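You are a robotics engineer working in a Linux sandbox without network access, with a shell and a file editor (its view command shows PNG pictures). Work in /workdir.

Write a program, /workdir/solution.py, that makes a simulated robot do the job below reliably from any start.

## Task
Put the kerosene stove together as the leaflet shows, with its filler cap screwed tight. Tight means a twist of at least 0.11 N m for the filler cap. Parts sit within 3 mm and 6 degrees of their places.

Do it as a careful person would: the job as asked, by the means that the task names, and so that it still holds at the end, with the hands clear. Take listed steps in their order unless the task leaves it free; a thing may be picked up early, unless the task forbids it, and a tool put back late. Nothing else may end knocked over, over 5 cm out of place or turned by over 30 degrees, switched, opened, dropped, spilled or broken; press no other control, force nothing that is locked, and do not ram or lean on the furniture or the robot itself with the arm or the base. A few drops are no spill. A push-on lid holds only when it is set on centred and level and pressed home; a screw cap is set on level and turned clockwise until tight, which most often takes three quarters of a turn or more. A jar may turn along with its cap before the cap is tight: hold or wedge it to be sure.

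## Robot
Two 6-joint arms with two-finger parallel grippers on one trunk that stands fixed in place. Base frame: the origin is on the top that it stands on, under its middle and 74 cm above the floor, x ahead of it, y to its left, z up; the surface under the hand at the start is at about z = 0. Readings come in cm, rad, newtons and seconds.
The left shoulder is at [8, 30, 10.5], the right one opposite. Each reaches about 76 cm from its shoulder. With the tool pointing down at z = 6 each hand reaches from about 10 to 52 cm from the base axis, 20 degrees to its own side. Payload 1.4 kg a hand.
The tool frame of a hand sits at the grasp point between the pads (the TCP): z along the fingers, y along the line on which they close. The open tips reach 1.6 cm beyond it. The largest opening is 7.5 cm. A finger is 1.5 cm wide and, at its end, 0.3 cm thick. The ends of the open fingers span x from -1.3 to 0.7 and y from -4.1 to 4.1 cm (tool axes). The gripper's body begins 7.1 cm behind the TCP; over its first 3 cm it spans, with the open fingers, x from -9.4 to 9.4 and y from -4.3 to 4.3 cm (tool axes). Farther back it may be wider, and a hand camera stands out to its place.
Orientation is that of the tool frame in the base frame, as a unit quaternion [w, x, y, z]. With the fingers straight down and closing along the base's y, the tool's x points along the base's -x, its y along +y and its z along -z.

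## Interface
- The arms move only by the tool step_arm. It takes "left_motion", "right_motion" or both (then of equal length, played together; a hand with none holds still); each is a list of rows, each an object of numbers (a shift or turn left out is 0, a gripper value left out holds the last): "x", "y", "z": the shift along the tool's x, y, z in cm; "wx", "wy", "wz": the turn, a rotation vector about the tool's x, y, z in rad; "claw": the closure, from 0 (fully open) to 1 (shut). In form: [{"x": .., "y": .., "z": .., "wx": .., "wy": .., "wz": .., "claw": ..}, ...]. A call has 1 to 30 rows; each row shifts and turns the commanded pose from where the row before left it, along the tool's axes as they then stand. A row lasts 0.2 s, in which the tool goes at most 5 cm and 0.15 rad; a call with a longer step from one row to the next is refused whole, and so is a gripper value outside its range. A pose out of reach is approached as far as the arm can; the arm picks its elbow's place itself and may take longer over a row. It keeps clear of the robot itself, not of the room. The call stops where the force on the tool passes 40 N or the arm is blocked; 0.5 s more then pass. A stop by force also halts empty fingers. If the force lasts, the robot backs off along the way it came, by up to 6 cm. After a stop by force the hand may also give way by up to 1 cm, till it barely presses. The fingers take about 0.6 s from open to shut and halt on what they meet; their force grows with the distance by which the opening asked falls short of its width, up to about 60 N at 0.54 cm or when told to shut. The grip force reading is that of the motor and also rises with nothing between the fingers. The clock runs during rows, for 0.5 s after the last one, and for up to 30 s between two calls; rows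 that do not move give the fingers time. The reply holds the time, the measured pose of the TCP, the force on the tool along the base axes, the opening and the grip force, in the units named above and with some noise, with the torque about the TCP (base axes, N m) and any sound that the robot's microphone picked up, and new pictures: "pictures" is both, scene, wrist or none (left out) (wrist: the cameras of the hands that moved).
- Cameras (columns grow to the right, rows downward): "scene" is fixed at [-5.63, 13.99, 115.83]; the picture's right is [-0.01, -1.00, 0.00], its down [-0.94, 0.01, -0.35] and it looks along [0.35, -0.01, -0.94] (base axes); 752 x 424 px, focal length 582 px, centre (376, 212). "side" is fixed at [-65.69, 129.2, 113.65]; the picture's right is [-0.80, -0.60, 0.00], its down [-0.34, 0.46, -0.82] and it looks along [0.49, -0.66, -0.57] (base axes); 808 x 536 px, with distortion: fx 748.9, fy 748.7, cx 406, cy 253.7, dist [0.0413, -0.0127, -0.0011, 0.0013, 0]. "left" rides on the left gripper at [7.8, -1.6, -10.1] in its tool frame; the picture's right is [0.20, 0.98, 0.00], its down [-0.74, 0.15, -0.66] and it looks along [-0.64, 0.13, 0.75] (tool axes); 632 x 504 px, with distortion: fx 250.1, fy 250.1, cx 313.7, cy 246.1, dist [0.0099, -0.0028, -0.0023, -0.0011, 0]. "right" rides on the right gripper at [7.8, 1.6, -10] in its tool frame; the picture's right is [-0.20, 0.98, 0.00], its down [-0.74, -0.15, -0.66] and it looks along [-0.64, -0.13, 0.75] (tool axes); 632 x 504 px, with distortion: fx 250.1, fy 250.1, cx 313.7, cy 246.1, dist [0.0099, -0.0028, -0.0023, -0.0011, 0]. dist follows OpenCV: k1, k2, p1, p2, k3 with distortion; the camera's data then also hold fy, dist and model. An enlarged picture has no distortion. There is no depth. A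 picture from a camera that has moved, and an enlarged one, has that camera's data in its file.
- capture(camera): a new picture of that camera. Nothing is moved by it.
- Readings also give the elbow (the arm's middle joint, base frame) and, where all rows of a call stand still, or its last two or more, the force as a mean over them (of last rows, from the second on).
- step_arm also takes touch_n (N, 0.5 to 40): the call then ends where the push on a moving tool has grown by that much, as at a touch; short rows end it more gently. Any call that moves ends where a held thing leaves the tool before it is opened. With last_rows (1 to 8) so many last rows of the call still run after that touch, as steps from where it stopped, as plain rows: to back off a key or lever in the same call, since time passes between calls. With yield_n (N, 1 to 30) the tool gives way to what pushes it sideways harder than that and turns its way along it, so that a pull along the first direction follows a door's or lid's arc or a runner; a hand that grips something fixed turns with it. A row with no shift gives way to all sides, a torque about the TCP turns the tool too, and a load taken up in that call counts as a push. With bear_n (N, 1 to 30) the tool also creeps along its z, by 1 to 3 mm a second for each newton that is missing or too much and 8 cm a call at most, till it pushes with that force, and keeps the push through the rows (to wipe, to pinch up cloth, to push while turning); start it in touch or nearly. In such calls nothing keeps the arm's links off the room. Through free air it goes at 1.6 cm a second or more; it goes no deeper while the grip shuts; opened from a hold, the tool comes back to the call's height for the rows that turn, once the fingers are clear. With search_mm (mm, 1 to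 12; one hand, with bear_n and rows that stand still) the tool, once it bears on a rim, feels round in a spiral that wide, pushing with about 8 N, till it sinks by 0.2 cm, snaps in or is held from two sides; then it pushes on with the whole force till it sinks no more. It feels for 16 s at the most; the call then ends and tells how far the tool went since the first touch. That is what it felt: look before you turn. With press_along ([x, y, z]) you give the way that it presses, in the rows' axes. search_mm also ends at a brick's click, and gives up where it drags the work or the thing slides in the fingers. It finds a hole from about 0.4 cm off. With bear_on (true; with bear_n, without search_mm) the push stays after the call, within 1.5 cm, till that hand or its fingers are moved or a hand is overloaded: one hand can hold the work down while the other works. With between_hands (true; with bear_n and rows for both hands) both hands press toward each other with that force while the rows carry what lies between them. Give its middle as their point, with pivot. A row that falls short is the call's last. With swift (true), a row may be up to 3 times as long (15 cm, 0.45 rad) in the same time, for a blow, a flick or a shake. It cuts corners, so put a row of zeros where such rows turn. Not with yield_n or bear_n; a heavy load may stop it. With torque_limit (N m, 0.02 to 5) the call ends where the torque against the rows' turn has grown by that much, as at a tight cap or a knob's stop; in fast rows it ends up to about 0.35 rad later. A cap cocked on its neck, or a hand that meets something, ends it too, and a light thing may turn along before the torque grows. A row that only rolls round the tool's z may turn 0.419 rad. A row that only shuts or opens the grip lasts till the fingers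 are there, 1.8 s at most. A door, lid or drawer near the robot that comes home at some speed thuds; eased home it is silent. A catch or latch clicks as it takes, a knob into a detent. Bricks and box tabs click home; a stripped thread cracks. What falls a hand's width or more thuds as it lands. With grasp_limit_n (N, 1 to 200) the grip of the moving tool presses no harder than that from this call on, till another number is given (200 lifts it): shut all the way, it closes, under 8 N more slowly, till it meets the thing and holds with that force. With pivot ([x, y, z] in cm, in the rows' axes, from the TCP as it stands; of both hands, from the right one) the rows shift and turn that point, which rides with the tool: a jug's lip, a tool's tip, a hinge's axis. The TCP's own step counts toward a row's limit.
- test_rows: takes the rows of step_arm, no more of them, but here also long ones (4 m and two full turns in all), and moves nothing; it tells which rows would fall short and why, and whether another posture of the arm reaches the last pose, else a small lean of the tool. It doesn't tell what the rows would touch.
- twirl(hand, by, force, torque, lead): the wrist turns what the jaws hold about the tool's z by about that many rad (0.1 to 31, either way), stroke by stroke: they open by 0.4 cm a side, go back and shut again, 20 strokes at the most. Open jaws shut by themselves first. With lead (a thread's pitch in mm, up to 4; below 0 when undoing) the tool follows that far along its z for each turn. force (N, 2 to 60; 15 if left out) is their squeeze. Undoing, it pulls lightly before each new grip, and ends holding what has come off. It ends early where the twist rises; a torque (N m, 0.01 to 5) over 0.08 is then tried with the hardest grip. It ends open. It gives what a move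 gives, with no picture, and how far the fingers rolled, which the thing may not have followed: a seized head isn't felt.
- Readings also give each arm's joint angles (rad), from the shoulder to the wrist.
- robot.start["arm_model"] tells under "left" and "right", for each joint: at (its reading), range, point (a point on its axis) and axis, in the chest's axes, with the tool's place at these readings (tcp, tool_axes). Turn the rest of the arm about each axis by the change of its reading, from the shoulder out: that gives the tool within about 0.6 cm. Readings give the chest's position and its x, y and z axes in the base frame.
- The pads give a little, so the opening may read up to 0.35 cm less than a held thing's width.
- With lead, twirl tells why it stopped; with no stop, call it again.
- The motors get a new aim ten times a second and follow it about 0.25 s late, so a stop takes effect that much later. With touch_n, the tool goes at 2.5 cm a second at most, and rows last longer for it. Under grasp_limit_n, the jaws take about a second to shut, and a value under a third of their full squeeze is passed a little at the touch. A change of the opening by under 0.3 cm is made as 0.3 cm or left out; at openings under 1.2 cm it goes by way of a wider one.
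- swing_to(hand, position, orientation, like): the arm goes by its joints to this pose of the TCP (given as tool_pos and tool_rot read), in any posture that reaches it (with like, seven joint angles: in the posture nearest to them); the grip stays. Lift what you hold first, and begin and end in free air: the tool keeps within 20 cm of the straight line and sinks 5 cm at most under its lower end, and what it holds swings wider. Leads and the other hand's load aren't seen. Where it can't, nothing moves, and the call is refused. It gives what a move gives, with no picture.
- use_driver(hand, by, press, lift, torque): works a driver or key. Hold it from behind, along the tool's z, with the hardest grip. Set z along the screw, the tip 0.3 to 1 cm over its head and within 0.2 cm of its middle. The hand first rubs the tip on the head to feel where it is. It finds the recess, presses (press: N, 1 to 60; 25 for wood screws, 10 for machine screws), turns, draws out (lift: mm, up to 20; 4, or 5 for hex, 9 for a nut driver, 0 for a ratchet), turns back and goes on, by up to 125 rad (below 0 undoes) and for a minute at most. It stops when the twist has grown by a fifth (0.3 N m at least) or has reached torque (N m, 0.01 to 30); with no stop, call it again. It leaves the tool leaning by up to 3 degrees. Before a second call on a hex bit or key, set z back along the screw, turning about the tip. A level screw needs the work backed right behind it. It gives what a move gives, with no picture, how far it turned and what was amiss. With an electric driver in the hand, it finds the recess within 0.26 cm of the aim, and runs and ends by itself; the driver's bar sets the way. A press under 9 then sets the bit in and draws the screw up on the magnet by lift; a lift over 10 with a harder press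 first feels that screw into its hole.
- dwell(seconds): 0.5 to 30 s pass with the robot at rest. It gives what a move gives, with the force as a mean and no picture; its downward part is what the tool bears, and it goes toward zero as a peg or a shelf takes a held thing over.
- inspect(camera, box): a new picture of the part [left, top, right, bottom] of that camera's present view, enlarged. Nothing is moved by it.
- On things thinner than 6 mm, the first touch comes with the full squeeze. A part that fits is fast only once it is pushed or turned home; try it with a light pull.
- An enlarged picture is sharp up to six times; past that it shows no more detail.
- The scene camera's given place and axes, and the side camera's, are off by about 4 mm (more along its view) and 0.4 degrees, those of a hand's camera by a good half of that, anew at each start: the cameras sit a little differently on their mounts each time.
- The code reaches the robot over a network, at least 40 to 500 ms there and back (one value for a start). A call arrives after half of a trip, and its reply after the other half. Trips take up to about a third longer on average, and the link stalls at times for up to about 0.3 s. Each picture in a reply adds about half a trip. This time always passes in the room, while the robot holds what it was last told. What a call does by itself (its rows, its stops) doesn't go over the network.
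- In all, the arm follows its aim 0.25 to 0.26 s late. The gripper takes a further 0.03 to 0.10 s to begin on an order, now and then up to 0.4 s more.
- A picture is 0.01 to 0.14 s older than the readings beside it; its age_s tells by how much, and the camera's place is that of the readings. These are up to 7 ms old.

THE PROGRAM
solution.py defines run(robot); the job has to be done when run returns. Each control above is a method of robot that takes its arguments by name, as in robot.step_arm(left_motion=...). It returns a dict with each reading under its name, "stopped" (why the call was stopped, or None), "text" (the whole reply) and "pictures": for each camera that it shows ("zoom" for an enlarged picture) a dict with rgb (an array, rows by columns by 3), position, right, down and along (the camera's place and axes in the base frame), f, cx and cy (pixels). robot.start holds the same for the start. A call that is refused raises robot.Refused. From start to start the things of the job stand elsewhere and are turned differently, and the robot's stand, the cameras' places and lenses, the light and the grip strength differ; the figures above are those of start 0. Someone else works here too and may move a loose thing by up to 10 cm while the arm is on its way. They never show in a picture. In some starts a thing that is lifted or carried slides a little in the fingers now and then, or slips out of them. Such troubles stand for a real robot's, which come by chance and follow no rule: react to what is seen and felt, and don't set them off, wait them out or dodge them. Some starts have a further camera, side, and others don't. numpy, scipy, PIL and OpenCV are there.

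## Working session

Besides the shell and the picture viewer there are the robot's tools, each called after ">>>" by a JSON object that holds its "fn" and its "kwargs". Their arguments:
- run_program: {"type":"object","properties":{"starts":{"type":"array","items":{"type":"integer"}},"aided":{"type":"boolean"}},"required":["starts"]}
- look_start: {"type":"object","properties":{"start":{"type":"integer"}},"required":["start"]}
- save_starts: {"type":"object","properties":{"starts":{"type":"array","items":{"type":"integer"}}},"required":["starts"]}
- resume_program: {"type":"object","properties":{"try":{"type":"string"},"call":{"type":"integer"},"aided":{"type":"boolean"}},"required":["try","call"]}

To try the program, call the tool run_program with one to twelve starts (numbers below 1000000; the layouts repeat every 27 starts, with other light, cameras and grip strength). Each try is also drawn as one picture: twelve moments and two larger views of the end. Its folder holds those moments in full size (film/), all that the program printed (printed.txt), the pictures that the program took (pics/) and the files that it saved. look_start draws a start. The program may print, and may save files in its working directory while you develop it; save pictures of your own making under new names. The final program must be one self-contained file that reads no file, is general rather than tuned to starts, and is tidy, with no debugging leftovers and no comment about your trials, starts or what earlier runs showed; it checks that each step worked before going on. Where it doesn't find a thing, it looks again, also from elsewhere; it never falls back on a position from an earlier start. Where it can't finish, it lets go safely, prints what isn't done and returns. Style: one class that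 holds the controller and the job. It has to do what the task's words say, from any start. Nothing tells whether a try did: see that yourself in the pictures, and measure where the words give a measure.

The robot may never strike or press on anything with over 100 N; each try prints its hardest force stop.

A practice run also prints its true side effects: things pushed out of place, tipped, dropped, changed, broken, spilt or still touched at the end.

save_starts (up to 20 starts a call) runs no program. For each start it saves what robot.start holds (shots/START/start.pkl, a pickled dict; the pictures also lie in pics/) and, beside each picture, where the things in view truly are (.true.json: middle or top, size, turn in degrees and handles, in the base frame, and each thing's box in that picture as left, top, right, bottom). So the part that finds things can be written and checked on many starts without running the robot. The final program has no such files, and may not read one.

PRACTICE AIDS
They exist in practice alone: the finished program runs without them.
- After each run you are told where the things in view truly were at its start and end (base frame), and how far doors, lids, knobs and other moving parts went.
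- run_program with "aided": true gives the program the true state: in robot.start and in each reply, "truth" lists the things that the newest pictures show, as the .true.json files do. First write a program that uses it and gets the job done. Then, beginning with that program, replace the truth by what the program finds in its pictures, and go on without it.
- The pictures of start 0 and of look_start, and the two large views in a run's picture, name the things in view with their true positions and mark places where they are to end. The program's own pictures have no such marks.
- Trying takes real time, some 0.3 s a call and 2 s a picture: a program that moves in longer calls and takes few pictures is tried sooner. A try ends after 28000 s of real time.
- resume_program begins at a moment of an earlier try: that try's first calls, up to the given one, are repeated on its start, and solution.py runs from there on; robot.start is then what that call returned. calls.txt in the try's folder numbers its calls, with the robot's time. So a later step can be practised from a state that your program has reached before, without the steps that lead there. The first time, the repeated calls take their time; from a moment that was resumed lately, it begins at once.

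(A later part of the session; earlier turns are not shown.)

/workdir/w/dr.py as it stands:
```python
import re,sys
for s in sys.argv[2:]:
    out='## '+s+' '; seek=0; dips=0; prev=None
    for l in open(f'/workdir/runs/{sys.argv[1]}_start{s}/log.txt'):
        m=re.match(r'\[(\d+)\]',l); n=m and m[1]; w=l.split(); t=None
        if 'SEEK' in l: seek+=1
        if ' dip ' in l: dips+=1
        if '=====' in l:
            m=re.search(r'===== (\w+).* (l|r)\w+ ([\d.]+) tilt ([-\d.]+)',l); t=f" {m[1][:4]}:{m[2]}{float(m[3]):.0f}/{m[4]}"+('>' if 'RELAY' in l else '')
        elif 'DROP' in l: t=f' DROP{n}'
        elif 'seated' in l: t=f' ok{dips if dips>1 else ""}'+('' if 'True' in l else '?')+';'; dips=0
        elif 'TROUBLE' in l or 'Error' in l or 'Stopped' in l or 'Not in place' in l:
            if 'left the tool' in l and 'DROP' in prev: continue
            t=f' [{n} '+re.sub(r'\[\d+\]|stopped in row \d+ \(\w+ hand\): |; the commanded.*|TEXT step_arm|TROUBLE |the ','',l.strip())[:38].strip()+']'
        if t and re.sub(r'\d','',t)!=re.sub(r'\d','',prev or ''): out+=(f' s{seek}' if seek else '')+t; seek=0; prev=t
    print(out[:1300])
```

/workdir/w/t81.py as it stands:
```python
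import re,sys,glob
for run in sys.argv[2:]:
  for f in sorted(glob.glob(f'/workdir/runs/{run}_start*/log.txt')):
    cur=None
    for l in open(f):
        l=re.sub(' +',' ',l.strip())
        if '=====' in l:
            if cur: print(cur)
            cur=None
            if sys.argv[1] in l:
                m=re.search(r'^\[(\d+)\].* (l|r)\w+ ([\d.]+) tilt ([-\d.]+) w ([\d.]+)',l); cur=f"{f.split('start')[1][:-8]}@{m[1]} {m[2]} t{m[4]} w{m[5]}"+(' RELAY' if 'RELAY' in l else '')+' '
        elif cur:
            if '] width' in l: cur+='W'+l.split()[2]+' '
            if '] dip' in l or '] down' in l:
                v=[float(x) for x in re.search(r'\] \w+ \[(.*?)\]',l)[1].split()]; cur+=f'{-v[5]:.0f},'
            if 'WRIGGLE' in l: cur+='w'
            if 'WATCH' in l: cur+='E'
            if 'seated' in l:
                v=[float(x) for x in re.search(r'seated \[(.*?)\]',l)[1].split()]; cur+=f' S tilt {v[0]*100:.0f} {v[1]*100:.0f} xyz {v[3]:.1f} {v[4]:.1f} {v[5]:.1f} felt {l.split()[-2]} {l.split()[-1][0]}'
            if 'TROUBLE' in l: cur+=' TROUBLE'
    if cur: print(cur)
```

>>> {"fn": "run_program", "kwargs": {"starts": [73,74,75,76,77,78,79,95,96,97,82,83], "aided": true}}

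```text
start 73: the program ran to its end; ended at 938 s after 552 calls; force stops 0; side effects: none; picture: runs/026_start73/film.png
truly, at the start (base frame, cm): stove tank middle [33.1, 3.9, 5.2], turned -46.0 degrees; wick tube middle [14.6, -3.0, 4.0], turned -127.0 degrees; wick tube middle [12.5, -5.9, 4.0], turned -127.0 degrees; wick tube middle [10.4, -8.8, 4.0], turned -127.0 degrees; wick tube middle [8.2, -11.7, 4.0], turned -127.0 degrees; wick tube middle [18.2, -5.6, 4.0], turned -127.0 degrees; wick tube middle [16.0, -8.5, 4.0], turned -127.0 degrees; wick tube middle [13.9, -11.4, 4.0], turned -127.0 degrees; wick tube middle [11.8, -14.3, 4.0], turned -127.0 degrees; draught drum middle [24.9, -21.8, 3.9], turned 53.0 degrees; wide burner sleeve middle [-1.4, -15.6, 4.9], turned 139.0 degrees; narrow burner sleeve middle [16.1, 25.4, 5.7], turned 88.0 degrees; flame spreader middle [2.9, 13.3, 1.5], turned 107.0 degrees; stove leg middle [43.8, 33.4, 8.3], turned -134.0 degrees; stove leg middle [41.1, 30.5, 8.3], turned -135.0 degrees; stove leg middle [38.2, 27.7, 8.3], turned -135.0 degrees
truly, at the end (base frame, cm): stove tank middle [33.1, 3.9, 5.2], turned -46.0 degrees; wick tube middle [34.8, 7.8, 9.4], turned -90.0 degrees; wick tube middle [37.0, 5.4, 9.4], turned -11.0 degrees; wick tube middle [29.1, 5.5, 9.4], turned -76.0 degrees; wick tube middle [37.0, 2.2, 9.4], turned -42.0 degrees; wick tube middle [31.5, 7.9, 9.4], turned -123.0 degrees; wick tube middle [31.4, 0.0, 9.4], turned -110.0 degrees; wick tube middle [29.1, 2.3, 9.4], turned -106.0 degrees; wick tube middle [34.6, -0.1, 9.4], turned -77.0 degrees; draught drum middle [33.1, 3.8, 12.7], turned 87.0 degrees; wide burner sleeve middle [33.1, 3.8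, 13.7], turned -146.0 degrees; narrow burner sleeve middle [33.1, 3.9, 14.5], turned 58.0 degrees; flame spreader middle [33.2, 3.9, 20.8], turned 30.0 degrees; stove leg middle [23.5, 6.6, 13.7], turned 179.0 degrees; stove leg middle [40.3, 10.8, 13.7], turned -163.0 degrees; stove leg middle [35.5, -5.8, 13.7], turned -165.0 degrees

start 74: the program ran to its end; ended at 1065 s after 569 calls; force stops 0; side effects: none; picture: runs/026_start74/film.png
truly, at the start (base frame, cm): stove tank middle [44.6, 15.6, 5.2], turned -1.0 degrees; wick tube middle [26.2, -4.3, 4.0], turned -106.0 degrees; wick tube middle [25.2, -7.7, 4.0], turned -106.0 degrees; wick tube middle [24.2, -11.2, 4.0], turned -106.0 degrees; wick tube middle [23.2, -14.6, 4.0], turned -106.0 degrees; wick tube middle [30.5, -5.5, 4.0], turned -106.0 degrees; wick tube middle [29.4, -9.0, 4.0], turned -106.0 degrees; wick tube middle [28.4, -12.4, 4.0], turned -106.0 degrees; wick tube middle [27.4, -15.9, 4.0], turned -106.0 degrees; draught drum middle [44.0, -7.2, 3.9], turned -80.0 degrees; wide burner sleeve middle [38.4, -28.7, 4.9], turned -153.0 degrees; narrow burner sleeve middle [1.4, -14.3, 5.7], turned -46.0 degrees; flame spreader middle [7.3, 10.3, 1.5], turned -9.0 degrees; stove leg middle [24.2, 46.3, 8.3], turned -104.0 degrees; stove leg middle [23.2, 42.4, 8.3], turned -104.0 degrees; stove leg middle [22.2, 38.5, 8.3], turned -104.0 degrees
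truly, at the end (base frame, cm): stove tank middle [44.6, 15.6, 5.2], turned -1.0 degrees; wick tube middle [46.2, 19.5, 9.4], turned -61.0 degrees; wick tube middle [42.8, 11.6, 9.4], turned -61.0 degrees; wick tube middle [48.5, 17.1, 9.4], turned -61.0 degrees; wick tube middle [46.1, 11.5, 9.4], turned -44.0 degrees; wick tube middle [48.4, 13.9, 9.4], turned -77.0 degrees; wick tube middle [40.5, 17.2, 9.4], turned -61.0 degrees; wick tube middle [40.5, 14.0, 9.4], turned -46.0 degrees; wick tube middle [42.9, 19.5, 9.4], turned -62.0 degrees; draught drum middle [44.6, 15.5, 12.7], turned -52.0 degrees; wide burner sleeve middle [44.6, 15.5, 13.7], turned -19.0 degrees; narrow burner sleeve middle [44.6, 15.5, 14.5], turned 58.0 degrees; flame spreader middle [44.6, 15.5, 20.8], turned 19.0 degrees; stove leg middle [53.2, 10.5, 13.7], turned -131.0 degrees; stove leg middle [44.6, 25.6, 13.7], turned 179.0 degrees; stove leg middle [35.8, 10.6, 13.7], turned -135.0 degrees

start 75: the program ran to its end; ended at 1071 s after 630 calls; force stops 0; side effects: none; picture: runs/026_start75/film.png
truly, at the start (base frame, cm): stove tank middle [29.9, 25.9, 5.2], turned -97.0 degrees; wick tube middle [12.3, -3.2, 4.0], turned -67.0 degrees; wick tube middle [13.7, -6.5, 4.0], turned -67.0 degrees; wick tube middle [15.1, -9.8, 4.0], turned -67.0 degrees; wick tube middle [16.5, -13.2, 4.0], turned -67.0 degrees; wick tube middle [16.4, -1.5, 4.0], turned -67.0 degrees; wick tube middle [17.8, -4.8, 4.0], turned -67.0 degrees; wick tube middle [19.1, -8.1, 4.0], turned -67.0 degrees; wick tube middle [20.5, -11.5, 4.0], turned -67.0 degrees; draught drum middle [35.7, 0.6, 3.9], turned -86.0 degrees; wide burner sleeve middle [37.0, -18.6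, 4.9], turned -123.0 degrees; narrow burner sleeve middle [0.1, 10.1, 5.7], turned -2.0 degrees; flame spreader middle [0.7, -12.7, 1.5], turned -170.0 degrees; stove leg middle [13.2, 57.7, 8.3], turned -94.0 degrees; stove leg middle [13.0, 53.7, 8.3], turned -94.0 degrees; stove leg middle [12.7, 49.7, 8.3], turned -94.0 degrees
truly, at the end (base frame, cm): stove tank middle [29.8, 25.9, 5.2], turned -97.0 degrees; wick tube middle [33.6, 23.9, 9.4], turned -5.0 degrees; wick tube middle [31.8, 29.6, 9.4], turned 26.0 degrees; wick tube middle [25.6, 24.8, 9.4], turned 7.0 degrees; wick tube middle [27.7, 22.1, 9.4], turned -23.0 degrees; wick tube middle [28.7, 30.0, 9.4], turned -6.0 degrees; wick tube middle [31.0, 21.8, 9.4], turned -54.0 degrees; wick tube middle [33.9, 27.0, 9.4], turned 12.0 degrees; wick tube middle [26.0, 28.0, 9.4], turned -21.0 degrees; draught drum middle [29.9, 25.9, 12.7], turned -62.0 degrees; wide burner sleeve middle [29.7, 25.9, 13.7], turned -94.0 degrees; narrow burner sleeve middle [29.9, 25.9, 14.5], turned 126.0 degrees; flame spreader middle [30.0, 25.9, 20.8], turned -42.0 degrees; stove leg middle [39.7, 24.8, 13.7], turned -119.0 degrees; stove leg middle [25.8, 35.1, 13.7], turned -156.0 degrees; stove leg middle [23.8, 17.8, 13.7], turned 175.0 degrees

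start 76: the program ran to its end; ended at 1371 s after 800 calls; force stops 1, the hardest at 48 N; side effects: none; picture: runs/026_start76/film.png
truly, at the start (base frame, cm): stove tank middle [38.2, -12.7, 5.2], turned -82.0 degrees; wick tube middle [25.5, -35.1, 4.0], turned -82.0 degrees; wick tube middle [26.0, -38.6, 4.0], turned -82.0 degrees; wick tube middle [26.5, -42.2, 4.0], turned -82.0 degrees; wick tube middle [27.0, -45.8, 4.0], turned -82.0 degrees; wick tube middle [29.9, -34.5, 4.0], turned -82.0 degrees; wick tube middle [30.4, -38.1, 4.0], turned -82.0 degrees; wick tube middle [30.9, -41.6, 4.0], turned -82.0 degrees; wick tube middle [31.4, -45.2, 4.0], turned -82.0 degrees; draught drum middle [45.2, -40.5, 3.9], turned -80.0 degrees; wide burner sleeve middle [45.1, -65.4, 4.9], turned -61.0 degrees; narrow burner sleeve middle [16.4, -47.9, 5.7], turned -129.0 degrees; flame spreader middle [13.0, -7.2, 1.5], turned 98.0 degrees; stove leg middle [21.3, 14.1, 8.3], turned -81.0 degrees; stove leg middle [22.0, 10.2, 8.3], turned -81.0 degrees; stove leg middle [22.6, 6.2, 8.3], turned -81.0 degrees
truly, at the end (base frame, cm): stove tank middle [38.4, -12.6, 5.2], turned -82.0 degrees; wick tube middle [36.1, -8.9, 9.4], turned -9.0 degrees; wick tube middle [40.5, -16.3, 9.4], turned 40.0 degrees; wick tube middle [37.4, -16.8, 9.4], turned -40.0 degrees; wick tube middle [34.2, -11.6, 9.4], turned -14.0 degrees; wick tube middle [42.5, -13.6, 9.4], turned -101.0 degrees; wick tube middle [39.5, -8.5, 9.4], turned 9.0 degrees; wick tube middle [42.0, -10.4, 9.4], turned 66.0 degrees; wick tube middle [34.6, -14.8, 9.4], turned -5.0 degrees; draught drum middle [38.3, -12.6, 12.7], turned -27.0 degrees; wide burner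 sleeve middle [38.5, -12.6, 13.7], turned -25.0 degrees; narrow burner sleeve middle [38.4, -12.7, 14.5], turned -68.0 degrees; flame spreader middle [38.5, -12.7, 20.8], turned 30.0 degrees; stove leg middle [34.6, -21.9, 13.7], turned -122.0 degrees; stove leg middle [32.2, -4.8, 13.7], turned -97.0 degrees; stove leg middle [48.3, -11.2, 13.7], turned -77.0 degrees

start 77: the program ran to its end; ended at 855 s after 500 calls; force stops 0; side effects: none; picture: runs/026_start77/film.png
truly, at the start (base frame, cm): stove tank middle [43.3, 16.7, 5.2], turned -138.0 degrees; wick tube middle [22.4, 2.6, 4.0], turned -140.0 degrees; wick tube middle [19.6, 0.3, 4.0], turned -140.0 degrees; wick tube middle [16.8, -2.0, 4.0], turned -140.0 degrees; wick tube middle [14.1, -4.3, 4.0], turned -140.0 degrees; wick tube middle [25.2, -0.8, 4.0], turned -140.0 degrees; wick tube middle [22.4, -3.1, 4.0], turned -140.0 degrees; wick tube middle [19.7, -5.4, 4.0], turned -140.0 degrees; wick tube middle [16.9, -7.7, 4.0], turned -140.0 degrees; draught drum middle [34.5, -8.4, 3.9], turned -132.0 degrees; wide burner sleeve middle [21.5, -23.4, 4.9], turned 71.0 degrees; narrow burner sleeve middle [59.1, 2.4, 5.7], turned -118.0 degrees; flame spreader middle [18.3, 11.7, 1.5], turned 58.0 degrees; stove leg middle [43.5, 46.3, 8.3], turned -138.0 degrees; stove leg middle [40.5, 43.6, 8.3], turned -138.0 degrees; stove leg middle [37.5, 41.0, 8.3], turned -138.0 degrees
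truly, at the end (base frame, cm): stove tank middle [43.3, 16.7, 5.2], turned -138.0 degrees; wick tube middle [44.7, 12.7, 9.4], turned -156.0 degrees; wick tube middle [47.3, 18.1, 9.4], turned -63.0 degrees; wick tube middle [41.4, 12.8, 9.4], turned -93.0 degrees; wick tube middle [41.8, 20.7, 9.4], turned -61.0 degrees; wick tube middle [45.1, 20.6, 9.4], turned -94.0 degrees; wick tube middle [47.1, 14.9, 9.4], turned -122.0 degrees; wick tube middle [39.4, 18.5, 9.4], turned -96.0 degrees; wick tube middle [39.2, 15.3, 9.4], turned -95.0 degrees; draught drum middle [43.4, 16.8, 12.7], turned -102.0 degrees; wide burner sleeve middle [43.2, 16.7, 13.7], turned 111.0 degrees; narrow burner sleeve middle [43.4, 16.7, 14.5], turned -137.0 degrees; flame spreader middle [43.4, 16.7, 20.8], turned 115.0 degrees; stove leg middle [50.0, 9.3, 13.7], turned 180.0 degrees; stove leg middle [46.3, 26.2, 13.7], turned -165.0 degrees; stove leg middle [33.5, 14.6, 13.7], turned -168.0 degrees

start 78: the program ran to its end; ended at 976 s after 528 calls; force stops 0; side effects: none; picture: runs/026_start78/film.png
truly, at the start (base frame, cm): stove tank middle [38.7, -6.6, 5.2], turned -88.0 degrees; wick tube middle [20.0, -31.4, 4.0], turned -89.0 degrees; wick tube middle [20.0, -35.0, 4.0], turned -89.0 degrees; wick tube middle [20.1, -38.6, 4.0], turned -89.0 degrees; wick tube middle [20.1, -42.2, 4.0], turned -89.0 degrees; wick tube middle [24.4, -31.4, 4.0], turned -89.0 degrees; wick tube middle [24.4, -35.0, 4.0], turned -89.0 degrees; wick tube middle [24.5, -38.6, 4.0], turned -89.0 degrees; wick tube middle [24.5, -42.2, 4.0], turned -89.0 degrees; draught drum middle [45.5, -28.5, 3.9], turned -90.0 degrees; wide burner sleeve middle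 [43.7, -49.7, 4.9], turned -7.0 degrees; narrow burner sleeve middle [16.4, -22.5, 5.7], turned -8.0 degrees; flame spreader middle [14.8, -5.0, 1.5], turned -49.0 degrees; stove leg middle [16.4, 12.8, 8.3], turned -114.0 degrees; stove leg middle [14.7, 9.1, 8.3], turned -114.0 degrees; stove leg middle [13.1, 5.5, 8.3], turned -114.0 degrees
truly, at the end (base frame, cm): stove tank middle [38.7, -6.6, 5.2], turned -88.0 degrees; wick tube middle [37.1, -10.6, 9.4], turned -104.0 degrees; wick tube middle [34.6, -5.2, 9.4], turned -56.0 degrees; wick tube middle [40.1, -2.6, 9.4], turned -26.0 degrees; wick tube middle [40.5, -10.5, 9.4], turned -118.0 degrees; wick tube middle [34.7, -8.4, 9.4], turned -89.0 degrees; wick tube middle [36.9, -2.7, 9.4], turned -56.0 degrees; wick tube middle [42.5, -4.8, 9.4], turned -59.0 degrees; draught drum middle [38.8, -6.6, 12.7], turned -57.0 degrees; wide burner sleeve middle [38.8, -6.6, 13.7], turned 52.0 degrees; narrow burner sleeve middle [38.7, -6.6, 14.5], turned -46.0 degrees; flame spreader middle [38.7, -6.5, 20.8], turned -59.0 degrees; stove leg middle [48.7, -6.3, 13.7], turned -161.0 degrees; stove leg middle [33.4, 1.9, 13.7], turned -116.0 degrees; stove leg middle [34.0, -15.5, 13.7], turned -161.0 degrees; drip ring middle [38.6, -6.7, 20.7], turned -88.0 degrees

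start 79: the program ran to its end; ended at 769 s after 492 calls; force stops 0; side effects: none; picture: runs/026_start79/film.png
truly, at the start (base frame, cm): stove tank middle [34.7, 4.7, 5.2], turned -97.0 degrees; wick tube middle [27.6, -12.5, 4.0], turned -87.0 degrees; wick tube middle [27.8, -16.1, 4.0], turned -87.0 degrees; wick tube middle [27.9, -19.7, 4.0], turned -87.0 degrees; wick tube middle [28.1, -23.3, 4.0], turned -87.0 degrees; wick tube middle [32.0, -12.3, 4.0], turned -87.0 degrees; wick tube middle [32.2, -15.9, 4.0], turned -87.0 degrees; wick tube middle [32.3, -19.5, 4.0], turned -87.0 degrees; wick tube middle [32.5, -23.1, 4.0], turned -87.0 degrees; draught drum middle [46.5, -19.6, 3.9], turned -77.0 degrees; wide burner sleeve middle [51.9, -43.1, 4.9], turned -143.0 degrees; narrow burner sleeve middle [24.2, -36.5, 5.7], turned -23.0 degrees; flame spreader middle [9.3, -10.0, 1.5], turned -87.0 degrees; stove leg middle [19.6, 38.0, 8.3], turned -80.0 degrees; stove leg middle [20.3, 34.0, 8.3], turned -80.0 degrees; stove leg middle [21.0, 30.1, 8.3], turned -80.0 degrees
truly, at the end (base frame, cm): stove tank middle [34.7, 4.7, 5.2], turned -97.0 degrees; wick tube middle [30.5, 3.5, 9.4], turned -99.0 degrees; wick tube middle [33.5, 8.8, 9.4], turned -6.0 degrees; wick tube middle [38.5, 2.5, 9.4], turned -37.0 degrees; wick tube middle [38.9, 5.8, 9.4], turned -69.0 degrees; wick tube middle [35.8, 0.5, 9.4], turned -96.0 degrees; wick tube middle [30.9, 6.7, 9.4], turned -67.0 degrees; wick tube middle [36.8, 8.3, 9.4], turned -51.0 degrees; wick tube middle [32.6, 0.8, 9.4], turned -52.0 degrees; draught drum middle [34.6, 4.8, 12.7], turned -40.0 degrees; wide burner sleeve middle [34.8, 4.7, 13.7], turned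 -92.0 degrees; narrow burner sleeve middle [34.7, 4.7, 14.5], turned 90.0 degrees; flame spreader middle [34.7, 4.8, 20.8], turned -66.0 degrees; stove leg middle [44.7, 3.5, 13.7], turned -148.0 degrees; stove leg middle [28.7, -3.4, 13.7], turned -125.0 degrees; stove leg middle [30.8, 13.9, 13.7], turned -82.0 degrees

start 95: the program ran to its end; ended at 1152 s after 614 calls; force stops 0; side effects: none; picture: runs/026_start95/film.png
truly, at the start (base frame, cm): stove tank middle [32.3, 16.2, 5.2], turned -86.0 degrees; wick tube middle [16.1, -5.6, 4.0], turned -89.0 degrees; wick tube middle [16.1, -9.2, 4.0], turned -89.0 degrees; wick tube middle [16.2, -12.8, 4.0], turned -89.0 degrees; wick tube middle [16.2, -16.4, 4.0], turned -89.0 degrees; wick tube middle [20.5, -5.6, 4.0], turned -89.0 degrees; wick tube middle [20.5, -9.2, 4.0], turned -89.0 degrees; wick tube middle [20.6, -12.8, 4.0], turned -89.0 degrees; wick tube middle [20.6, -16.4, 4.0], turned -89.0 degrees; draught drum middle [47.7, -9.4, 3.9], turned -92.0 degrees; wide burner sleeve middle [31.3, -18.6, 4.9], turned 87.0 degrees; narrow burner sleeve middle [34.6, -5.0, 5.7], turned 106.0 degrees; flame spreader middle [22.6, -35.2, 1.5], turned 78.0 degrees; stove leg middle [22.1, 48.9, 8.3], turned -93.0 degrees; stove leg middle [21.9, 44.9, 8.3], turned -93.0 degrees; stove leg middle [21.7, 40.9, 8.3], turned -93.0 degrees
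truly, at the end (base frame, cm): stove tank middle [32.3, 16.3, 5.2], turned -86.0 degrees; wick tube middle [30.3, 20.1, 9.4], turned -21.0 degrees; wick tube middle [36.1, 18.2, 9.4], turned 21.0 degrees; wick tube middle [30.9, 12.2, 9.4], turned -38.0 degrees; wick tube middle [28.5, 14.3, 9.4], turned -54.0 degrees; wick tube middle [36.4, 14.9, 9.4], turned -57.0 degrees; wick tube middle [34.2, 12.4, 9.4], turned -71.0 degrees; wick tube middle [33.7, 20.4, 9.4], turned -40.0 degrees; wick tube middle [28.2, 17.6, 9.4], turned -42.0 degrees; draught drum middle [32.4, 16.2, 12.7], turned -72.0 degrees; wide burner sleeve middle [32.4, 16.2, 13.7], turned 125.0 degrees; narrow burner sleeve middle [32.4, 16.2, 14.5], turned 111.0 degrees; flame spreader middle [32.4, 16.2, 20.8], turned -157.0 degrees; stove leg middle [28.0, 7.2, 13.7], turned 169.0 degrees; stove leg middle [26.7, 24.5, 13.7], turned -144.0 degrees; drip ring middle [32.3, 16.3, 20.7], turned 154.0 degrees

start 96: the program ran to its end; ended at 827 s after 521 calls; force stops 0; side effects: none; picture: runs/026_start96/film.png
truly, at the start (base frame, cm): stove tank middle [36.4, 6.1, 5.2], turned -94.0 degrees; wick tube middle [22.0, -21.2, 4.0], turned -89.0 degrees; wick tube middle [22.1, -24.8, 4.0], turned -89.0 degrees; wick tube middle [22.1, -28.4, 4.0], turned -89.0 degrees; wick tube middle [22.2, -32.0, 4.0], turned -89.0 degrees; wick tube middle [26.4, -21.1, 4.0], turned -89.0 degrees; wick tube middle [26.5, -24.7, 4.0], turned -89.0 degrees; wick tube middle [26.5, -28.3, 4.0], turned -89.0 degrees; wick tube middle [26.6, -31.9, 4.0], turned -89.0 degrees; draught drum middle [40.6, -20.7, 3.9], turned -174.0 degrees; wide burner sleeve middle [36.7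, -43.6, 4.9], turned -90.0 degrees; narrow burner sleeve middle [13.8, -41.5, 5.7], turned -120.0 degrees; flame spreader middle [11.6, -9.2, 1.5], turned -105.0 degrees; stove leg middle [21.7, 33.6, 8.3], turned -107.0 degrees; stove leg middle [20.5, 29.8, 8.3], turned -107.0 degrees; stove leg middle [19.3, 25.9, 8.3], turned -107.0 degrees
truly, at the end (base frame, cm): stove tank middle [36.3, 6.1, 5.2], turned -94.0 degrees; wick tube middle [34.9, 10.1, 9.4], turned -110.0 degrees; wick tube middle [37.6, 2.0, 9.4], turned -112.0 degrees; wick tube middle [34.3, 2.3, 9.4], turned 11.0 degrees; wick tube middle [32.2, 4.7, 9.4], turned 23.0 degrees; wick tube middle [38.2, 9.9, 9.4], turned -24.0 degrees; wick tube middle [40.3, 7.4, 9.4], turned -37.0 degrees; wick tube middle [32.5, 8.0, 9.4], turned -3.0 degrees; wick tube middle [40.1, 4.1, 9.4], turned 40.0 degrees; draught drum middle [36.5, 6.2, 12.7], turned -149.0 degrees; wide burner sleeve middle [36.3, 6.1, 13.7], turned -19.0 degrees; narrow burner sleeve middle [36.3, 6.2, 14.5], turned 26.0 degrees; flame spreader middle [36.3, 6.3, 20.8], turned -171.0 degrees; stove leg middle [46.3, 5.4, 13.7], turned -122.0 degrees; stove leg middle [30.7, -2.1, 13.7], turned -140.0 degrees; stove leg middle [32.0, 15.2, 13.7], turned -152.0 degrees

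start 97: the program ran to its end; ended at 939 s after 499 calls; force stops 0; side effects: none; picture: runs/026_start97/film.png
truly, at the start (base frame, cm): stove tank middle [35.0, 25.0, 5.2], turned -90.0 degrees; wick tube middle [10.9, 0.9, 4.0], turned -71.0 degrees; wick tube middle [12.1, -2.5, 4.0], turned -71.0 degrees; wick tube middle [13.3, -5.9, 4.0], turned -71.0 degrees; wick tube middle [14.4, -9.3, 4.0], turned -71.0 degrees; wick tube middle [15.1, 2.3, 4.0], turned -71.0 degrees; wick tube middle [16.2, -1.1, 4.0], turned -71.0 degrees; wick tube middle [17.4, -4.5, 4.0], turned -71.0 degrees; wick tube middle [18.6, -7.9, 4.0], turned -71.0 degrees; draught drum middle [41.5, 0.3, 3.9], turned -79.0 degrees; wide burner sleeve middle [48.1, -18.3, 4.9], turned -86.0 degrees; narrow burner sleeve middle [54.2, 17.5, 5.7], turned 135.0 degrees; flame spreader middle [15.5, 15.8, 1.5], turned 124.0 degrees; stove leg middle [15.2, 51.1, 8.3], turned -119.0 degrees; stove leg middle [13.3, 47.5, 8.3], turned -119.0 degrees; stove leg middle [11.4, 44.0, 8.3], turned -119.0 degrees
truly, at the end (base frame, cm): stove tank middle [35.0, 25.0, 5.2], turned -90.0 degrees; wick tube middle [38.9, 26.6, 9.4], turned 1.0 degrees; wick tube middle [31.0, 23.4, 9.4], turned -32.0 degrees; wick tube middle [33.4, 29.0, 9.4], turned 1.0 degrees; wick tube middle [31.0, 26.6, 9.4], turned -17.0 degrees; wick tube middle [36.6, 21.1, 9.4], turned -62.0 degrees; wick tube middle [36.6, 29.0, 9.4], turned 48.0 degrees; wick tube middle [38.9, 23.4, 9.4], turned -33.0 degrees; wick tube middle [33.3, 21.1, 9.4], turned -17.0 degrees; draught drum middle [35.1, 25.0, 12.7], turned -48.0 degrees; wide burner sleeve middle [35.1, 25.0, 13.7], turned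 -60.0 degrees; narrow burner sleeve middle [35.1, 25.0, 14.5], turned 90.0 degrees; flame spreader middle [35.2, 25.0, 20.8], turned 94.0 degrees; stove leg middle [45.0, 25.0, 13.7], turned 180.0 degrees; stove leg middle [29.9, 16.3, 13.7], turned 166.0 degrees; stove leg middle [30.0, 33.7, 13.7], turned -152.0 degrees

start 82: the program ran to its end; ended at 839 s after 525 calls; force stops 0; side effects: none; picture: runs/026_start82/film.png
truly, at the start (base frame, cm): stove tank middle [37.6, 25.7, 5.2], turned -89.0 degrees; wick tube middle [26.7, 5.3, 4.0], turned -107.0 degrees; wick tube middle [25.6, 1.8, 4.0], turned -107.0 degrees; wick tube middle [24.6, -1.6, 4.0], turned -107.0 degrees; wick tube middle [23.5, -5.0, 4.0], turned -107.0 degrees; wick tube middle [30.9, 4.0, 4.0], turned -107.0 degrees; wick tube middle [29.8, 0.5, 4.0], turned -107.0 degrees; wick tube middle [28.8, -2.9, 4.0], turned -107.0 degrees; wick tube middle [27.7, -6.4, 4.0], turned -107.0 degrees; draught drum middle [43.3, 0.1, 3.9], turned -85.0 degrees; wide burner sleeve middle [49.5, -20.6, 4.9], turned 101.0 degrees; narrow burner sleeve middle [15.9, 16.7, 5.7], turned -82.0 degrees; flame spreader middle [12.7, 3.9, 1.5], turned -70.0 degrees; stove leg middle [12.1, 49.8, 8.3], turned -53.0 degrees; stove leg middle [14.5, 46.6, 8.3], turned -53.0 degrees; stove leg middle [16.8, 43.4, 8.3], turned -53.0 degrees
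truly, at the end (base frame, cm): stove tank middle [37.6, 25.7, 5.2], turned -89.0 degrees; wick tube middle [36.0, 21.8, 9.4], turned -45.0 degrees; wick tube middle [39.3, 21.9, 9.4], turned -61.0 degrees; wick tube middle [39.1, 29.8, 9.4], turned -60.0 degrees; wick tube middle [41.6, 24.1, 9.4], turned -26.0 degrees; wick tube middle [33.5, 27.3, 9.4], turned -59.0 degrees; wick tube middle [33.7, 24.0, 9.4], turned -40.0 degrees; wick tube middle [35.8, 29.6, 9.4], turned -29.0 degrees; draught drum middle [37.7, 25.6, 12.7], turned -54.0 degrees; wide burner sleeve middle [37.7, 25.7, 13.7], turned -139.0 degrees; narrow burner sleeve middle [37.6, 25.7, 14.5], turned -8.0 degrees; flame spreader middle [37.7, 25.7, 20.8], turned 6.0 degrees; stove leg middle [47.6, 26.0, 13.7], turned -120.0 degrees; stove leg middle [32.8, 16.9, 13.7], turned -100.0 degrees; stove leg middle [32.4, 34.3, 13.7], turned -72.0 degrees; drip ring middle [37.6, 25.7, 20.7], turned -89.0 degrees

start 83: the program ran to its end; ended at 959 s after 524 calls; force stops 0; side effects: none; picture: runs/026_start83/film.png
truly, at the start (base frame, cm): stove tank middle [36.0, -24.4, 5.2], turned -95.0 degrees; wick tube middle [26.5, -47.2, 4.0], turned -94.0 degrees; wick tube middle [26.2, -50.8, 4.0], turned -94.0 degrees; wick tube middle [26.0, -54.4, 4.0], turned -94.0 degrees; wick tube middle [25.8, -57.9, 4.0], turned -94.0 degrees; wick tube middle [30.8, -47.4, 4.0], turned -94.0 degrees; wick tube middle [30.6, -51.0, 4.0], turned -94.0 degrees; wick tube middle [30.4, -54.6, 4.0], turned -94.0 degrees; wick tube middle [30.2, -58.2, 4.0], turned -94.0 degrees; draught drum middle [50.2, -49.1, 3.9], turned 173.0 degrees; wide burner sleeve middle [20.8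, -70.9, 4.9], turned 159.0 degrees; narrow burner sleeve middle [34.7, -75.7, 5.7], turned -46.0 degrees; flame spreader middle [9.5, -48.0, 1.5], turned -44.0 degrees; stove leg middle [21.7, 5.4, 8.3], turned -87.0 degrees; stove leg middle [21.9, 1.4, 8.3], turned -87.0 degrees; stove leg middle [22.1, -2.6, 8.3], turned -87.0 degrees
truly, at the end (base frame, cm): stove tank middle [36.0, -24.4, 5.2], turned -95.0 degrees; wick tube middle [34.6, -20.3, 9.4], turned -53.0 degrees; wick tube middle [37.2, -28.5, 9.4], turned -6.0 degrees; wick tube middle [39.8, -26.4, 9.4], turned -38.0 degrees; wick tube middle [40.1, -23.1, 9.4], turned -35.0 degrees; wick tube middle [32.1, -22.4, 9.4], turned -34.0 degrees; wick tube middle [37.9, -20.6, 9.4], turned 45.0 degrees; wick tube middle [31.9, -25.7, 9.4], turned -35.0 degrees; wick tube middle [34.0, -28.2, 9.4], turned -20.0 degrees; draught drum middle [36.1, -24.4, 12.7], turned -145.0 degrees; wide burner sleeve middle [36.1, -24.3, 13.7], turned -116.0 degrees; narrow burner sleeve middle [36.1, -24.3, 14.5], turned 24.0 degrees; flame spreader middle [36.0, -24.3, 20.8], turned 85.0 degrees; stove leg middle [31.8, -15.3, 13.7], turned -157.0 degrees; stove leg middle [30.3, -32.6, 13.7], turned -155.0 degrees; stove leg middle [46.0, -25.2, 13.7], turned -90.0 degrees
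```

```bash
cd /workdir/w && python3 dr.py 026 73 74 75 76 77 78 79 95 96 97 82 83 | sed -E 's/ wick:[lr][0-9]+\/[-0-9.]+ ok;//g' | cut -c1-900
```

```text
## 73  cap:l5/0.3 ok; drum:l3/0.65 ok2; wide:l3/0.65 ok2; narr:r4/0.85 ok; spre:r3/0.65 ok; leg:l4/0.65 ok3; leg:l3/0.65 ok5; leg:l2/0.65 ok; plat:l4/0.65 ok; supp:l4/0.75 ok3; supp:l3/0.65 ok2; supp:l5/0.65 ok2;
## 74  cap:l6/0.45 ok; wick:l3/0.5 [99 drum is not where it was] drum:l3/0.85 ok5; wide:r9/0.2> ok; wide:l3/0.65 ok2; narr:l3/0.85 ok; spre:l3/0.5 ok; leg:l3/0.5 ok2; leg:l3/0.5 ok; leg:l5/0.85 ok; plat:l4/0.65 ok; supp:l4/0.85 ok2; supp:l3/0.5 ok2; supp:l5/0.75 ok2;
## 75  s15 cap:l4/0.15 ok; wick:l2/0.35 [134 support is not where it was] drum:l2/0.5 ok2; wide:l3/0.85 ok3; narr:l3/0.65 ok; spre:l3/0.5 ok; leg:l2/0.5 ok; leg:l4/0.58 ok; leg:l2/0.65 ok; plat:l4/0.65 ok; s14 supp:l5/-0.7 ok2; supp:l4/0.75 ok2; supp:l4/0.75 [580 support cannot be set in as it is hel] supp:l11/0.75> ok; supp:l4/0.75 ok2;
## 76  cap:r5/0.3 [39 leg rack is not where it was] cap:r5/0.3 ok; wick:r2/0.35 [107 fingers missed wick tube] wick:r3/0.35 [123 wick rack is not where it was] drum:r2/0.5 ok2; wide:r3/0.65 [310 wide sleeve is not where it was] wide:r4/0.65 ok2; narr:r3/0.65 ok; spre:r2/0.5 ok; leg:r3/0.85 ok; leg:r3/0.85 ok; leg:r3/0.65 ok; plat:r5/0.85 ok3; supp:r4/0.65 ok2; supp:r5/0.65 ok2; supp:r5/0.65 [642 support does not go in] supp:r4/0.65 [656 held thing left tool] [671 there is no way to take support to it] s2 supp:r29/-0.8> [752 force on tool passed its limit at 48] supp:r8/0.85 ok19;
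## 77  cap:l5/0 ok; drum:l3/0.65 ok2; wide:l3/0.85 ok2; narr:l3/0.85 ok; spre:l3/0.5 ok; leg:l3/0.65 ok; leg:l3/0.65 ok; leg:l2/0.65 ok; plat:l4/0.85 ok; supp:l3/0.85 ok2; supp:l4/0.65 ok2; supp:l6/0.75 ok5;
## 78  cap:r5/0.15 ok; drum:r2/0.65 ok2; wide:r3/0.65 ok2; narr:r4/0.65 ok; spre:r3/0.65 [329 held thing left tool] spre:r3/0.65 ok; leg:r3/0.65 ok; leg:r2/0.65 ok; leg:r5/0.65 ok; plat:l5/0.65 ok2; supp:l5/0.75 ok2; supp:l6/0.75 ok2; supp:r6/0.95 ok2;
## 79  cap:l5/0 [35 cap is not where it was] cap:l5/0 ok; drum:r3/0.65 ok2; wide:r3/0.85 ok2; narr:r3/0.85 ok; spre:r3/0.65 ok; leg:l4/0.65 ok; leg:l3/0.5 ok; leg:l3/0.5 ok; plat:l4/0.5 ok; supp:l3/0.75 ok2; supp:l3/0.65 ok2; supp:l5/0.65 ok2;
## 95  s2 cap:l5/0 ok; drum:l3/0.65 ok2; wide:l3/0.85 ok2; narr:l3/0.85 ok; spre:r4/0.85 ok; leg:l4/0.5 ok; leg:l2/0.65 ok; leg:l2/0.5 ok; plat:l4/0.5 ok; supp:l3/0.65 [445 support is not where it was] s3 supp:l3/0.65 ok2; supp:l5/0.65 ok2; supp:l25/1.85> [521 support is not where it was] s8 supp:l18/-0.15> ok; supp:r6/0.75 [575 left arm fell short] supp:r6/0.75 ok2;
## 96  cap:l4/0 ok; drum:r3/0.65 ok2; wide:r3/0.85 ok2; narr:r9/0.2> ok; narr:r3/0.85 ok; spre:r3/0.65 ok; leg:l6/0.65 ok2; leg:l3/0.5 ok; leg:l3/0.5 ok2; plat:l4/0.5 ok; supp:l3/0.75 ok2; supp:l3/0.65 ok2; supp:l6/0.5 ok2;
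## 97  cap:l5/0.15 ok; drum:l2/0.5 ok2; wide:l3/0.85 ok4; narr:l3/0.85 ok; spre:l2/0.5 ok; leg:l2/0.5 ok; leg:l4/0.5 ok2; leg:l3/0.5 ok; plat:l4/0.65 ok; supp:l4/0.85 ok2; supp:l7/-0.7 ok2; supp:l3/0.65 ok2;
## 82  cap:l5/0.15 ok; drum:l3/0.65 ok2; wide:r10/0.5> ok; wide:l3/0.65 ok2; narr:l3/0.65 ok; spre:l2/0.5 ok; leg:l3/0.5 ok; leg:l3/0.5 ok; leg:l5/0.5 ok; plat:l4/0.65 [407 plate is not where it was] plat:l5/0.85 ok; supp:l4/0.95 ok2; supp:l4/0.75 ok2; supp:l3/0.65 ok2;
## 83  cap:r4/0.15 ok; drum:r3/0.65 ok2; wide:r3/0.65 ok2; narr:r3/0.85 ok; spre:r2/0.5 ok; leg:r3/0.65 ok; leg:r3/0.5 ok; leg:r2/0.65 ok; plat:l13/0.2> ok; plat:r5/0.65 ok; supp:r3/0.65 ok2; supp:r5/0.65 ok2; supp:r15/-0.35> ok; supp:r5/0.65 ok3;
```

```bash
cd /workdir/w && ls ../runs/026_start73 ../runs/026_start73/film | head -40; cat dr.py; cat t83.py | head -40
```

```text
../runs/026_start73:
calls.pkl
calls.txt
film
film.png
log.txt
pics
printed.txt
solution.py
stove_used.py

../runs/026_start73/film:
00_0s.png
01_44s.png
02_73s.png
03_127s.png
04_172s.png
05_242s.png
06_300s.png
07_415s.png
08_514s.png
09_706s.png
10_831s.png
11_938s.png
import re,sys
for s in sys.argv[2:]:
    out='## '+s+' '; seek=0; dips=0; prev=None
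    for l in open(f'/workdir/runs/{sys.argv[1]}_start{s}/log.txt'):
        m=re.match(r'\[(\d+)\]',l); n=m and m[1]; w=l.split(); t=None
        if 'SEEK' in l: seek+=1
        if ' dip ' in l: dips+=1
        if '=====' in l:
            m=re.search(r'===== (\w+).* (l|r)\w+ ([\d.]+) tilt ([-\d.]+)',l); t=f" {m[1][:4]}:{m[2]}{float(m[3]):.0f}/{m[4]}"+('>' if 'RELAY' in l else '')
        elif 'DROP' in l: t=f' DROP{n}'
        elif 'seated' in l: t=f' ok{dips if dips>1 else ""}'+('' if 'True' in l else '?')+';'; dips=0
        elif 'TROUBLE' in l or 'Error' in l or 'Stopped' in l or 'Not in place' in l:
            if 'left the tool' in l and 'DROP' in prev: continue
            t=f' [{n} '+re.sub(r'\[\d+\]|stopped in row \d+ \(\w+ hand\): |; the commanded.*|TEXT step_arm|TROUBLE |the ','',l.strip())[:38].strip()+']'
        if t and re.sub(r'\d','',t)!=re.sub(r'\d','',prev or ''): out+=(f' s{seek}' if seek else '')+t; seek=0; prev=t
    print(out[:1300])
import re,sys,glob,numpy as np,collections
D=collections.defaultdict(list); np.set_printoptions(precision=1,suppress=True,linewidth=200)
for run in sys.argv[1:]:
  for f in sorted(glob.glob(f'/workdir/runs/{run}_start*/log.txt')):
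    for l in open(f):
        if '=====' in l: kind=l.split()[2]; relay='RELAY' in l; dips=0; w=0
        if '] dip' in l: dips+=1
        if 'WATCH' in l: w+=1
        if '  see ' in l and 'share' in l: share=float(l.split('share')[1].split()[0])
        if 'seated' in l and not relay:
            v=np.array([float(x) for x in re.search(r'seated \[(.*?)\]',l)[1].split()])
            D[kind].append((np.hypot(*v[:2])*100,np.linalg.norm(v[3:]),float(l.split()[-2]),'True' in l,share*100,dips,w,f.split('/')[3]+l.split()[0]))
for k,v in D.items():
    a=np.array([x[:7] for x in v],float); p=lambda i,q:np.percentile(a[:,i],q)
    print(k,len(a),'tilt',p(0,(50,90,100)),'off',p(1,(50,90,100)),'felt',p(2,(0,50,90,100)),'unseen',int((a[:,3]==0).sum()),'share',p(4,(0,10,50)),'dips',p(5,(50,90,100)),'watch',int((a[:,6]>0).sum()))
    print('   odd:',[(x[7],*np.round(x[:3],1).tolist(),x[3]) for x in v if x[0]>50 or x[1]>2.5 or x[2]>2.5 or not x[3]][:8])
```

```bash
cd /workdir/w && for s in 73 74 75 76 77 78 79 95 96 97 82 83; do echo -n "$s: "; tail -n 2 ../runs/026_start$s/log.txt | head -1; done; python3 t83.py 026; python3 t81.py support 026 | tail -50; python3 -c "
from PIL import Image
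im=Image.open('/workdir/runs/026_start73/film.png'); print(im.size)
print(Image.open('/workdir/runs/026_start73/film/11_938s.png').size)"; cat ../runs/026_start73/printed.txt | head
```

```text
73: The stove is put together.
74: The stove is put together.
75: The stove is put together.
76: The stove is put together.
77: The stove is put together.
78: The stove is put together.
79: The stove is put together.
95: The stove is put together.
96: The stove is put together.
97: The stove is put together.
82: The stove is put together.
83: The stove is put together.
cap 12 tilt [28.9 38.  38.9] off [0.8 0.9 0.9] felt [-1.2 -0.8 -0.3  0.3] unseen 0 share [88.  88.3 92.5] dips [1. 1. 1.] watch 0
   odd: []
wick 96 tilt [ 5.7 10.2 43. ] off [0.3 0.6 1. ] felt [-1.7  0.4  1.   3.1] unseen 0 share [35.  47.5 60. ] dips [1. 1. 1.] watch 0
   odd: [('026_start76[272]', 5.7, 0.4, 3.1, True)]
drum 12 tilt [ 7.1  9.3 10.3] off [1.1 1.2 1.3] felt [0.5 1.7 2.  2.6] unseen 0 share [61.  66.1 70. ] dips [2. 2. 5.] watch 5
   odd: [('026_start74[326]', 6.4, 0.4, 2.6, True)]
wide 12 tilt [3.2 6.5 9.8] off [0.8 1.1 1.2] felt [0.6 1.2 1.9 2.5] unseen 0 share [71.  75.1 83. ] dips [2.  2.9 4. ] watch 1
   odd: []
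narrow 12 tilt [ 5.7  9.3 11.2] off [0.6 1.  1.2] felt [0.2 0.7 1.4 1.6] unseen 0 share [71.  78.1 81.5] dips [1. 1. 1.] watch 0
   odd: []
spreader 12 tilt [3.9 5.  6.3] off [0.6 0.7 0.7] felt [-0.9  0.2  0.4  0.7] unseen 0 share [78. 80. 83.] dips [1. 1. 1.] watch 0
   odd: []
leg 36 tilt [12.4 18.8 23.4] off [0.7 1.  1.3] felt [-1.2  0.2  0.8  1.3] unseen 0 share [52. 69. 83.] dips [1. 2. 5.] watch 1
   odd: []
plate 12 tilt [4.4 5.9 9.9] off [0.7 1.  1.1] felt [-1.8 -0.9 -0.   0.3] unseen 0 share [64.  68.1 77. ] dips [1.  1.9 3. ] watch 1
   odd: []
support 37 tilt [15.5 24.8 47.1] off [0.6 1.3 3.7] felt [-2.2 -0.3  0.7  1.6] unseen 0 share [45.  55.6 68. ] dips [2. 2. 5.] watch 37
   odd: [('026_start82[520]', 47.1, 3.7, 0.8, True)]
73@459 l t0.75 w1.12 W1.14 E6,w-0,-1, S tilt -22 1 xyz -0.1 -0.2 0.1 felt -1.03 T
73@489 l t0.65 w1.12 W1.14 E-0,-1, S tilt -6 -8 xyz -0.2 0.2 0.8 felt -0.6 T
73@516 l t0.65 w4.3 W4.33 E0,-0, S tilt -22 -6 xyz -0.6 0.2 0.4 felt -0.25 T
74@492 l t0.85 w1.12 W1.12 E1,-1, S tilt -15 -4 xyz 0.0 -0.5 0.1 felt -1.47 T
74@516 l t0.5 w1.12 W1.12 E0,-1, S tilt 18 -9 xyz -0.2 0.3 0.4 felt -0.61 T
74@540 l t0.75 w4.3 W4.32 E-0,-0, S tilt -21 -3 xyz 0.7 0.3 0.3 felt -0.49 T
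75@514 l t-0.7 w1.12 W1.16 E2,2, S tilt -19 5 xyz -0.1 0.0 0.4 felt 1.61 T
75@539 l t0.75 w1.12 W1.12 E1,-0, S tilt -5 0 xyz -0.2 0.3 0.0 felt -0.35 T
75@567 l t0.75 w1.12 W1.12  TROUBLE
75@593 l t0.75 w1.12 RELAY 1, S tilt -0 1 xyz -2.7 0.7 0.1 felt 1.16 T
75@603 l t0.75 w1.12 W1.12 E1,1, S tilt 30 -6 xyz -1.6 1.1 1.0 felt 0.59 T
76@467 r t0.65 w1.12 W1.14 E3,0, S tilt 20 8 xyz -0.1 -1.0 1.1 felt 0.11 T
76@494 r t0.65 w4.3 W4.32 E-0,-1, S tilt 18 9 xyz 0.2 -0.1 0.5 felt -1.37 T
76@522 r t0.65 w1.12 W1.14 E14,w14,E15,w15,E16,w16,15,w15,E15,w15,13,w13,13,w13,13,w13, TROUBLE
76@655 r t0.65 w1.12  TROUBLE TROUBLE TROUBLE TROUBLE TROUBLE TROUBLE
76@729 r t-0.8 w4.3 RELAY W4.32 4, TROUBLE
76@768 r t0.85 w1.12 W1.14 E1,0, S tilt 4 -2 xyz -0.0 0.1 0.6 felt 0.39 T
77@401 l t0.85 w1.12 W1.14 E-0,-1, S tilt 21 -5 xyz -0.1 -0.2 0.0 felt -0.6 T
77@426 l t0.65 w1.12 W1.14 E2,-0, S tilt -15 12 xyz 0.3 -0.2 0.2 felt -0.3 T
77@453 l t0.75 w4.3 W4.33 E5,w1,0,E0,-0, S tilt -26 2 xyz 0.4 0.2 0.4 felt -0.09 T
78@444 l t0.75 w4.3 W4.32 E-1,-1, S tilt -24 -1 xyz -0.3 0.2 0.7 felt -0.7 T
78@467 l t0.75 w4.3 W4.32 E2,1, S tilt 12 5 xyz 0.3 0.1 0.4 felt 0.84 T
78@494 r t0.95 w4.3 W4.32 E0,0, S tilt 17 3 xyz 0.4 -0.3 0.1 felt 0.05 T
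79@415 l t0.75 w1.12 W1.13 E2,-1, S tilt -8 3 xyz -0.1 0.0 0.2 felt -0.97 T
79@441 l t0.65 w1.12 W1.13 E0,-0, S tilt 8 4 xyz 0.1 -0.0 0.8 felt -0.25 T
79@463 l t0.65 w4.3 W4.32 E-0,-0, S tilt -12 8 xyz 0.4 0.1 0.7 felt -0.31 T
82@438 l t0.95 w1.12 W1.15 E2,-0, S tilt -2 -4 xyz -0.3 0.3 0.1 felt -0.31 T
82@462 l t0.75 w1.12 W1.15 E0,-0, S tilt -13 2 xyz -0.1 0.1 0.2 felt -0.29 T
82@494 l t0.65 w1.12 W1.15 E1,1, S tilt 10 -46 xyz -1.2 -1.4 3.2 felt 0.83 T S tilt -7 -13 xyz 0.8 -0.9 0.4 felt 0.83 T
83@433 r t0.65 w1.12 W1.15 E2,-1, S tilt 4 -5 xyz -0.2 0.3 -0.1 felt -0.72 T
83@455 r t0.65 w1.12 W1.15 E0,0, S tilt 8 -12 xyz -0.2 0.0 0.9 felt 0.28 T
83@479 r t-0.35 w1.12 RELAY W1.15 1, S tilt -0 -0 xyz 0.1 -1.4 0.1 felt 0.51 T
83@495 r t0.65 w4.3 W4.33 E7,w0,-0, S tilt 19 1 xyz 0.3 -0.2 0.8 felt -0.34 T
95@443 l t0.65 w1.12  TROUBLE
95@465 l t0.65 w1.12 W1.14 E1,0, S tilt -14 -7 xyz -0.2 0.2 -0.1 felt 0.23 T
95@490 l t0.65 w4.3 W4.33 E-0,0, S tilt -27 3 xyz -0.0 0.3 0.5 felt 0.0 T
95@517 l t1.85 w4.3 RELAY  TROUBLE
95@551 l t-0.15 w1.12 RELAY W1.14 3, S tilt -1 0 xyz -3.8 -0.3 0.1 felt 2.52 T
95@573 r t0.75 w4.3  TROUBLE
95@585 r t0.75 w4.3 W4.31 E0,0, S tilt -13 -2 xyz -0.3 0.1 0.3 felt 0.05 T
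96@447 l t0.75 w1.12 W1.14 E-1,-2, S tilt -6 0 xyz -0.2 0.3 0.2 felt -2.16 T
96@472 l t0.65 w1.12 W1.14 E0,0, S tilt 0 8 xyz 0.1 0.4 0.8 felt 0.24 T
96@493 l t0.5 w4.3 W4.33 E-0,0, S tilt -9 4 xyz 0.6 0.2 0.9 felt 0.12 T
97@423 l t0.85 w1.12 W1.14 E1,-0, S tilt -10 1 xyz -0.0 -0.4 0.5 felt -0.3 T
97@447 l t-0.7 w4.3 W4.34 E0,-0, S tilt -4 5 xyz 0.1 -0.6 1.2 felt -0.41 T
97@471 l t0.65 w1.12 W1.14 E1,1, S tilt -4 -15 xyz -0.2 -0.0 1.0 felt 0.66 T
(1280, 1000)
(640, 400)
```

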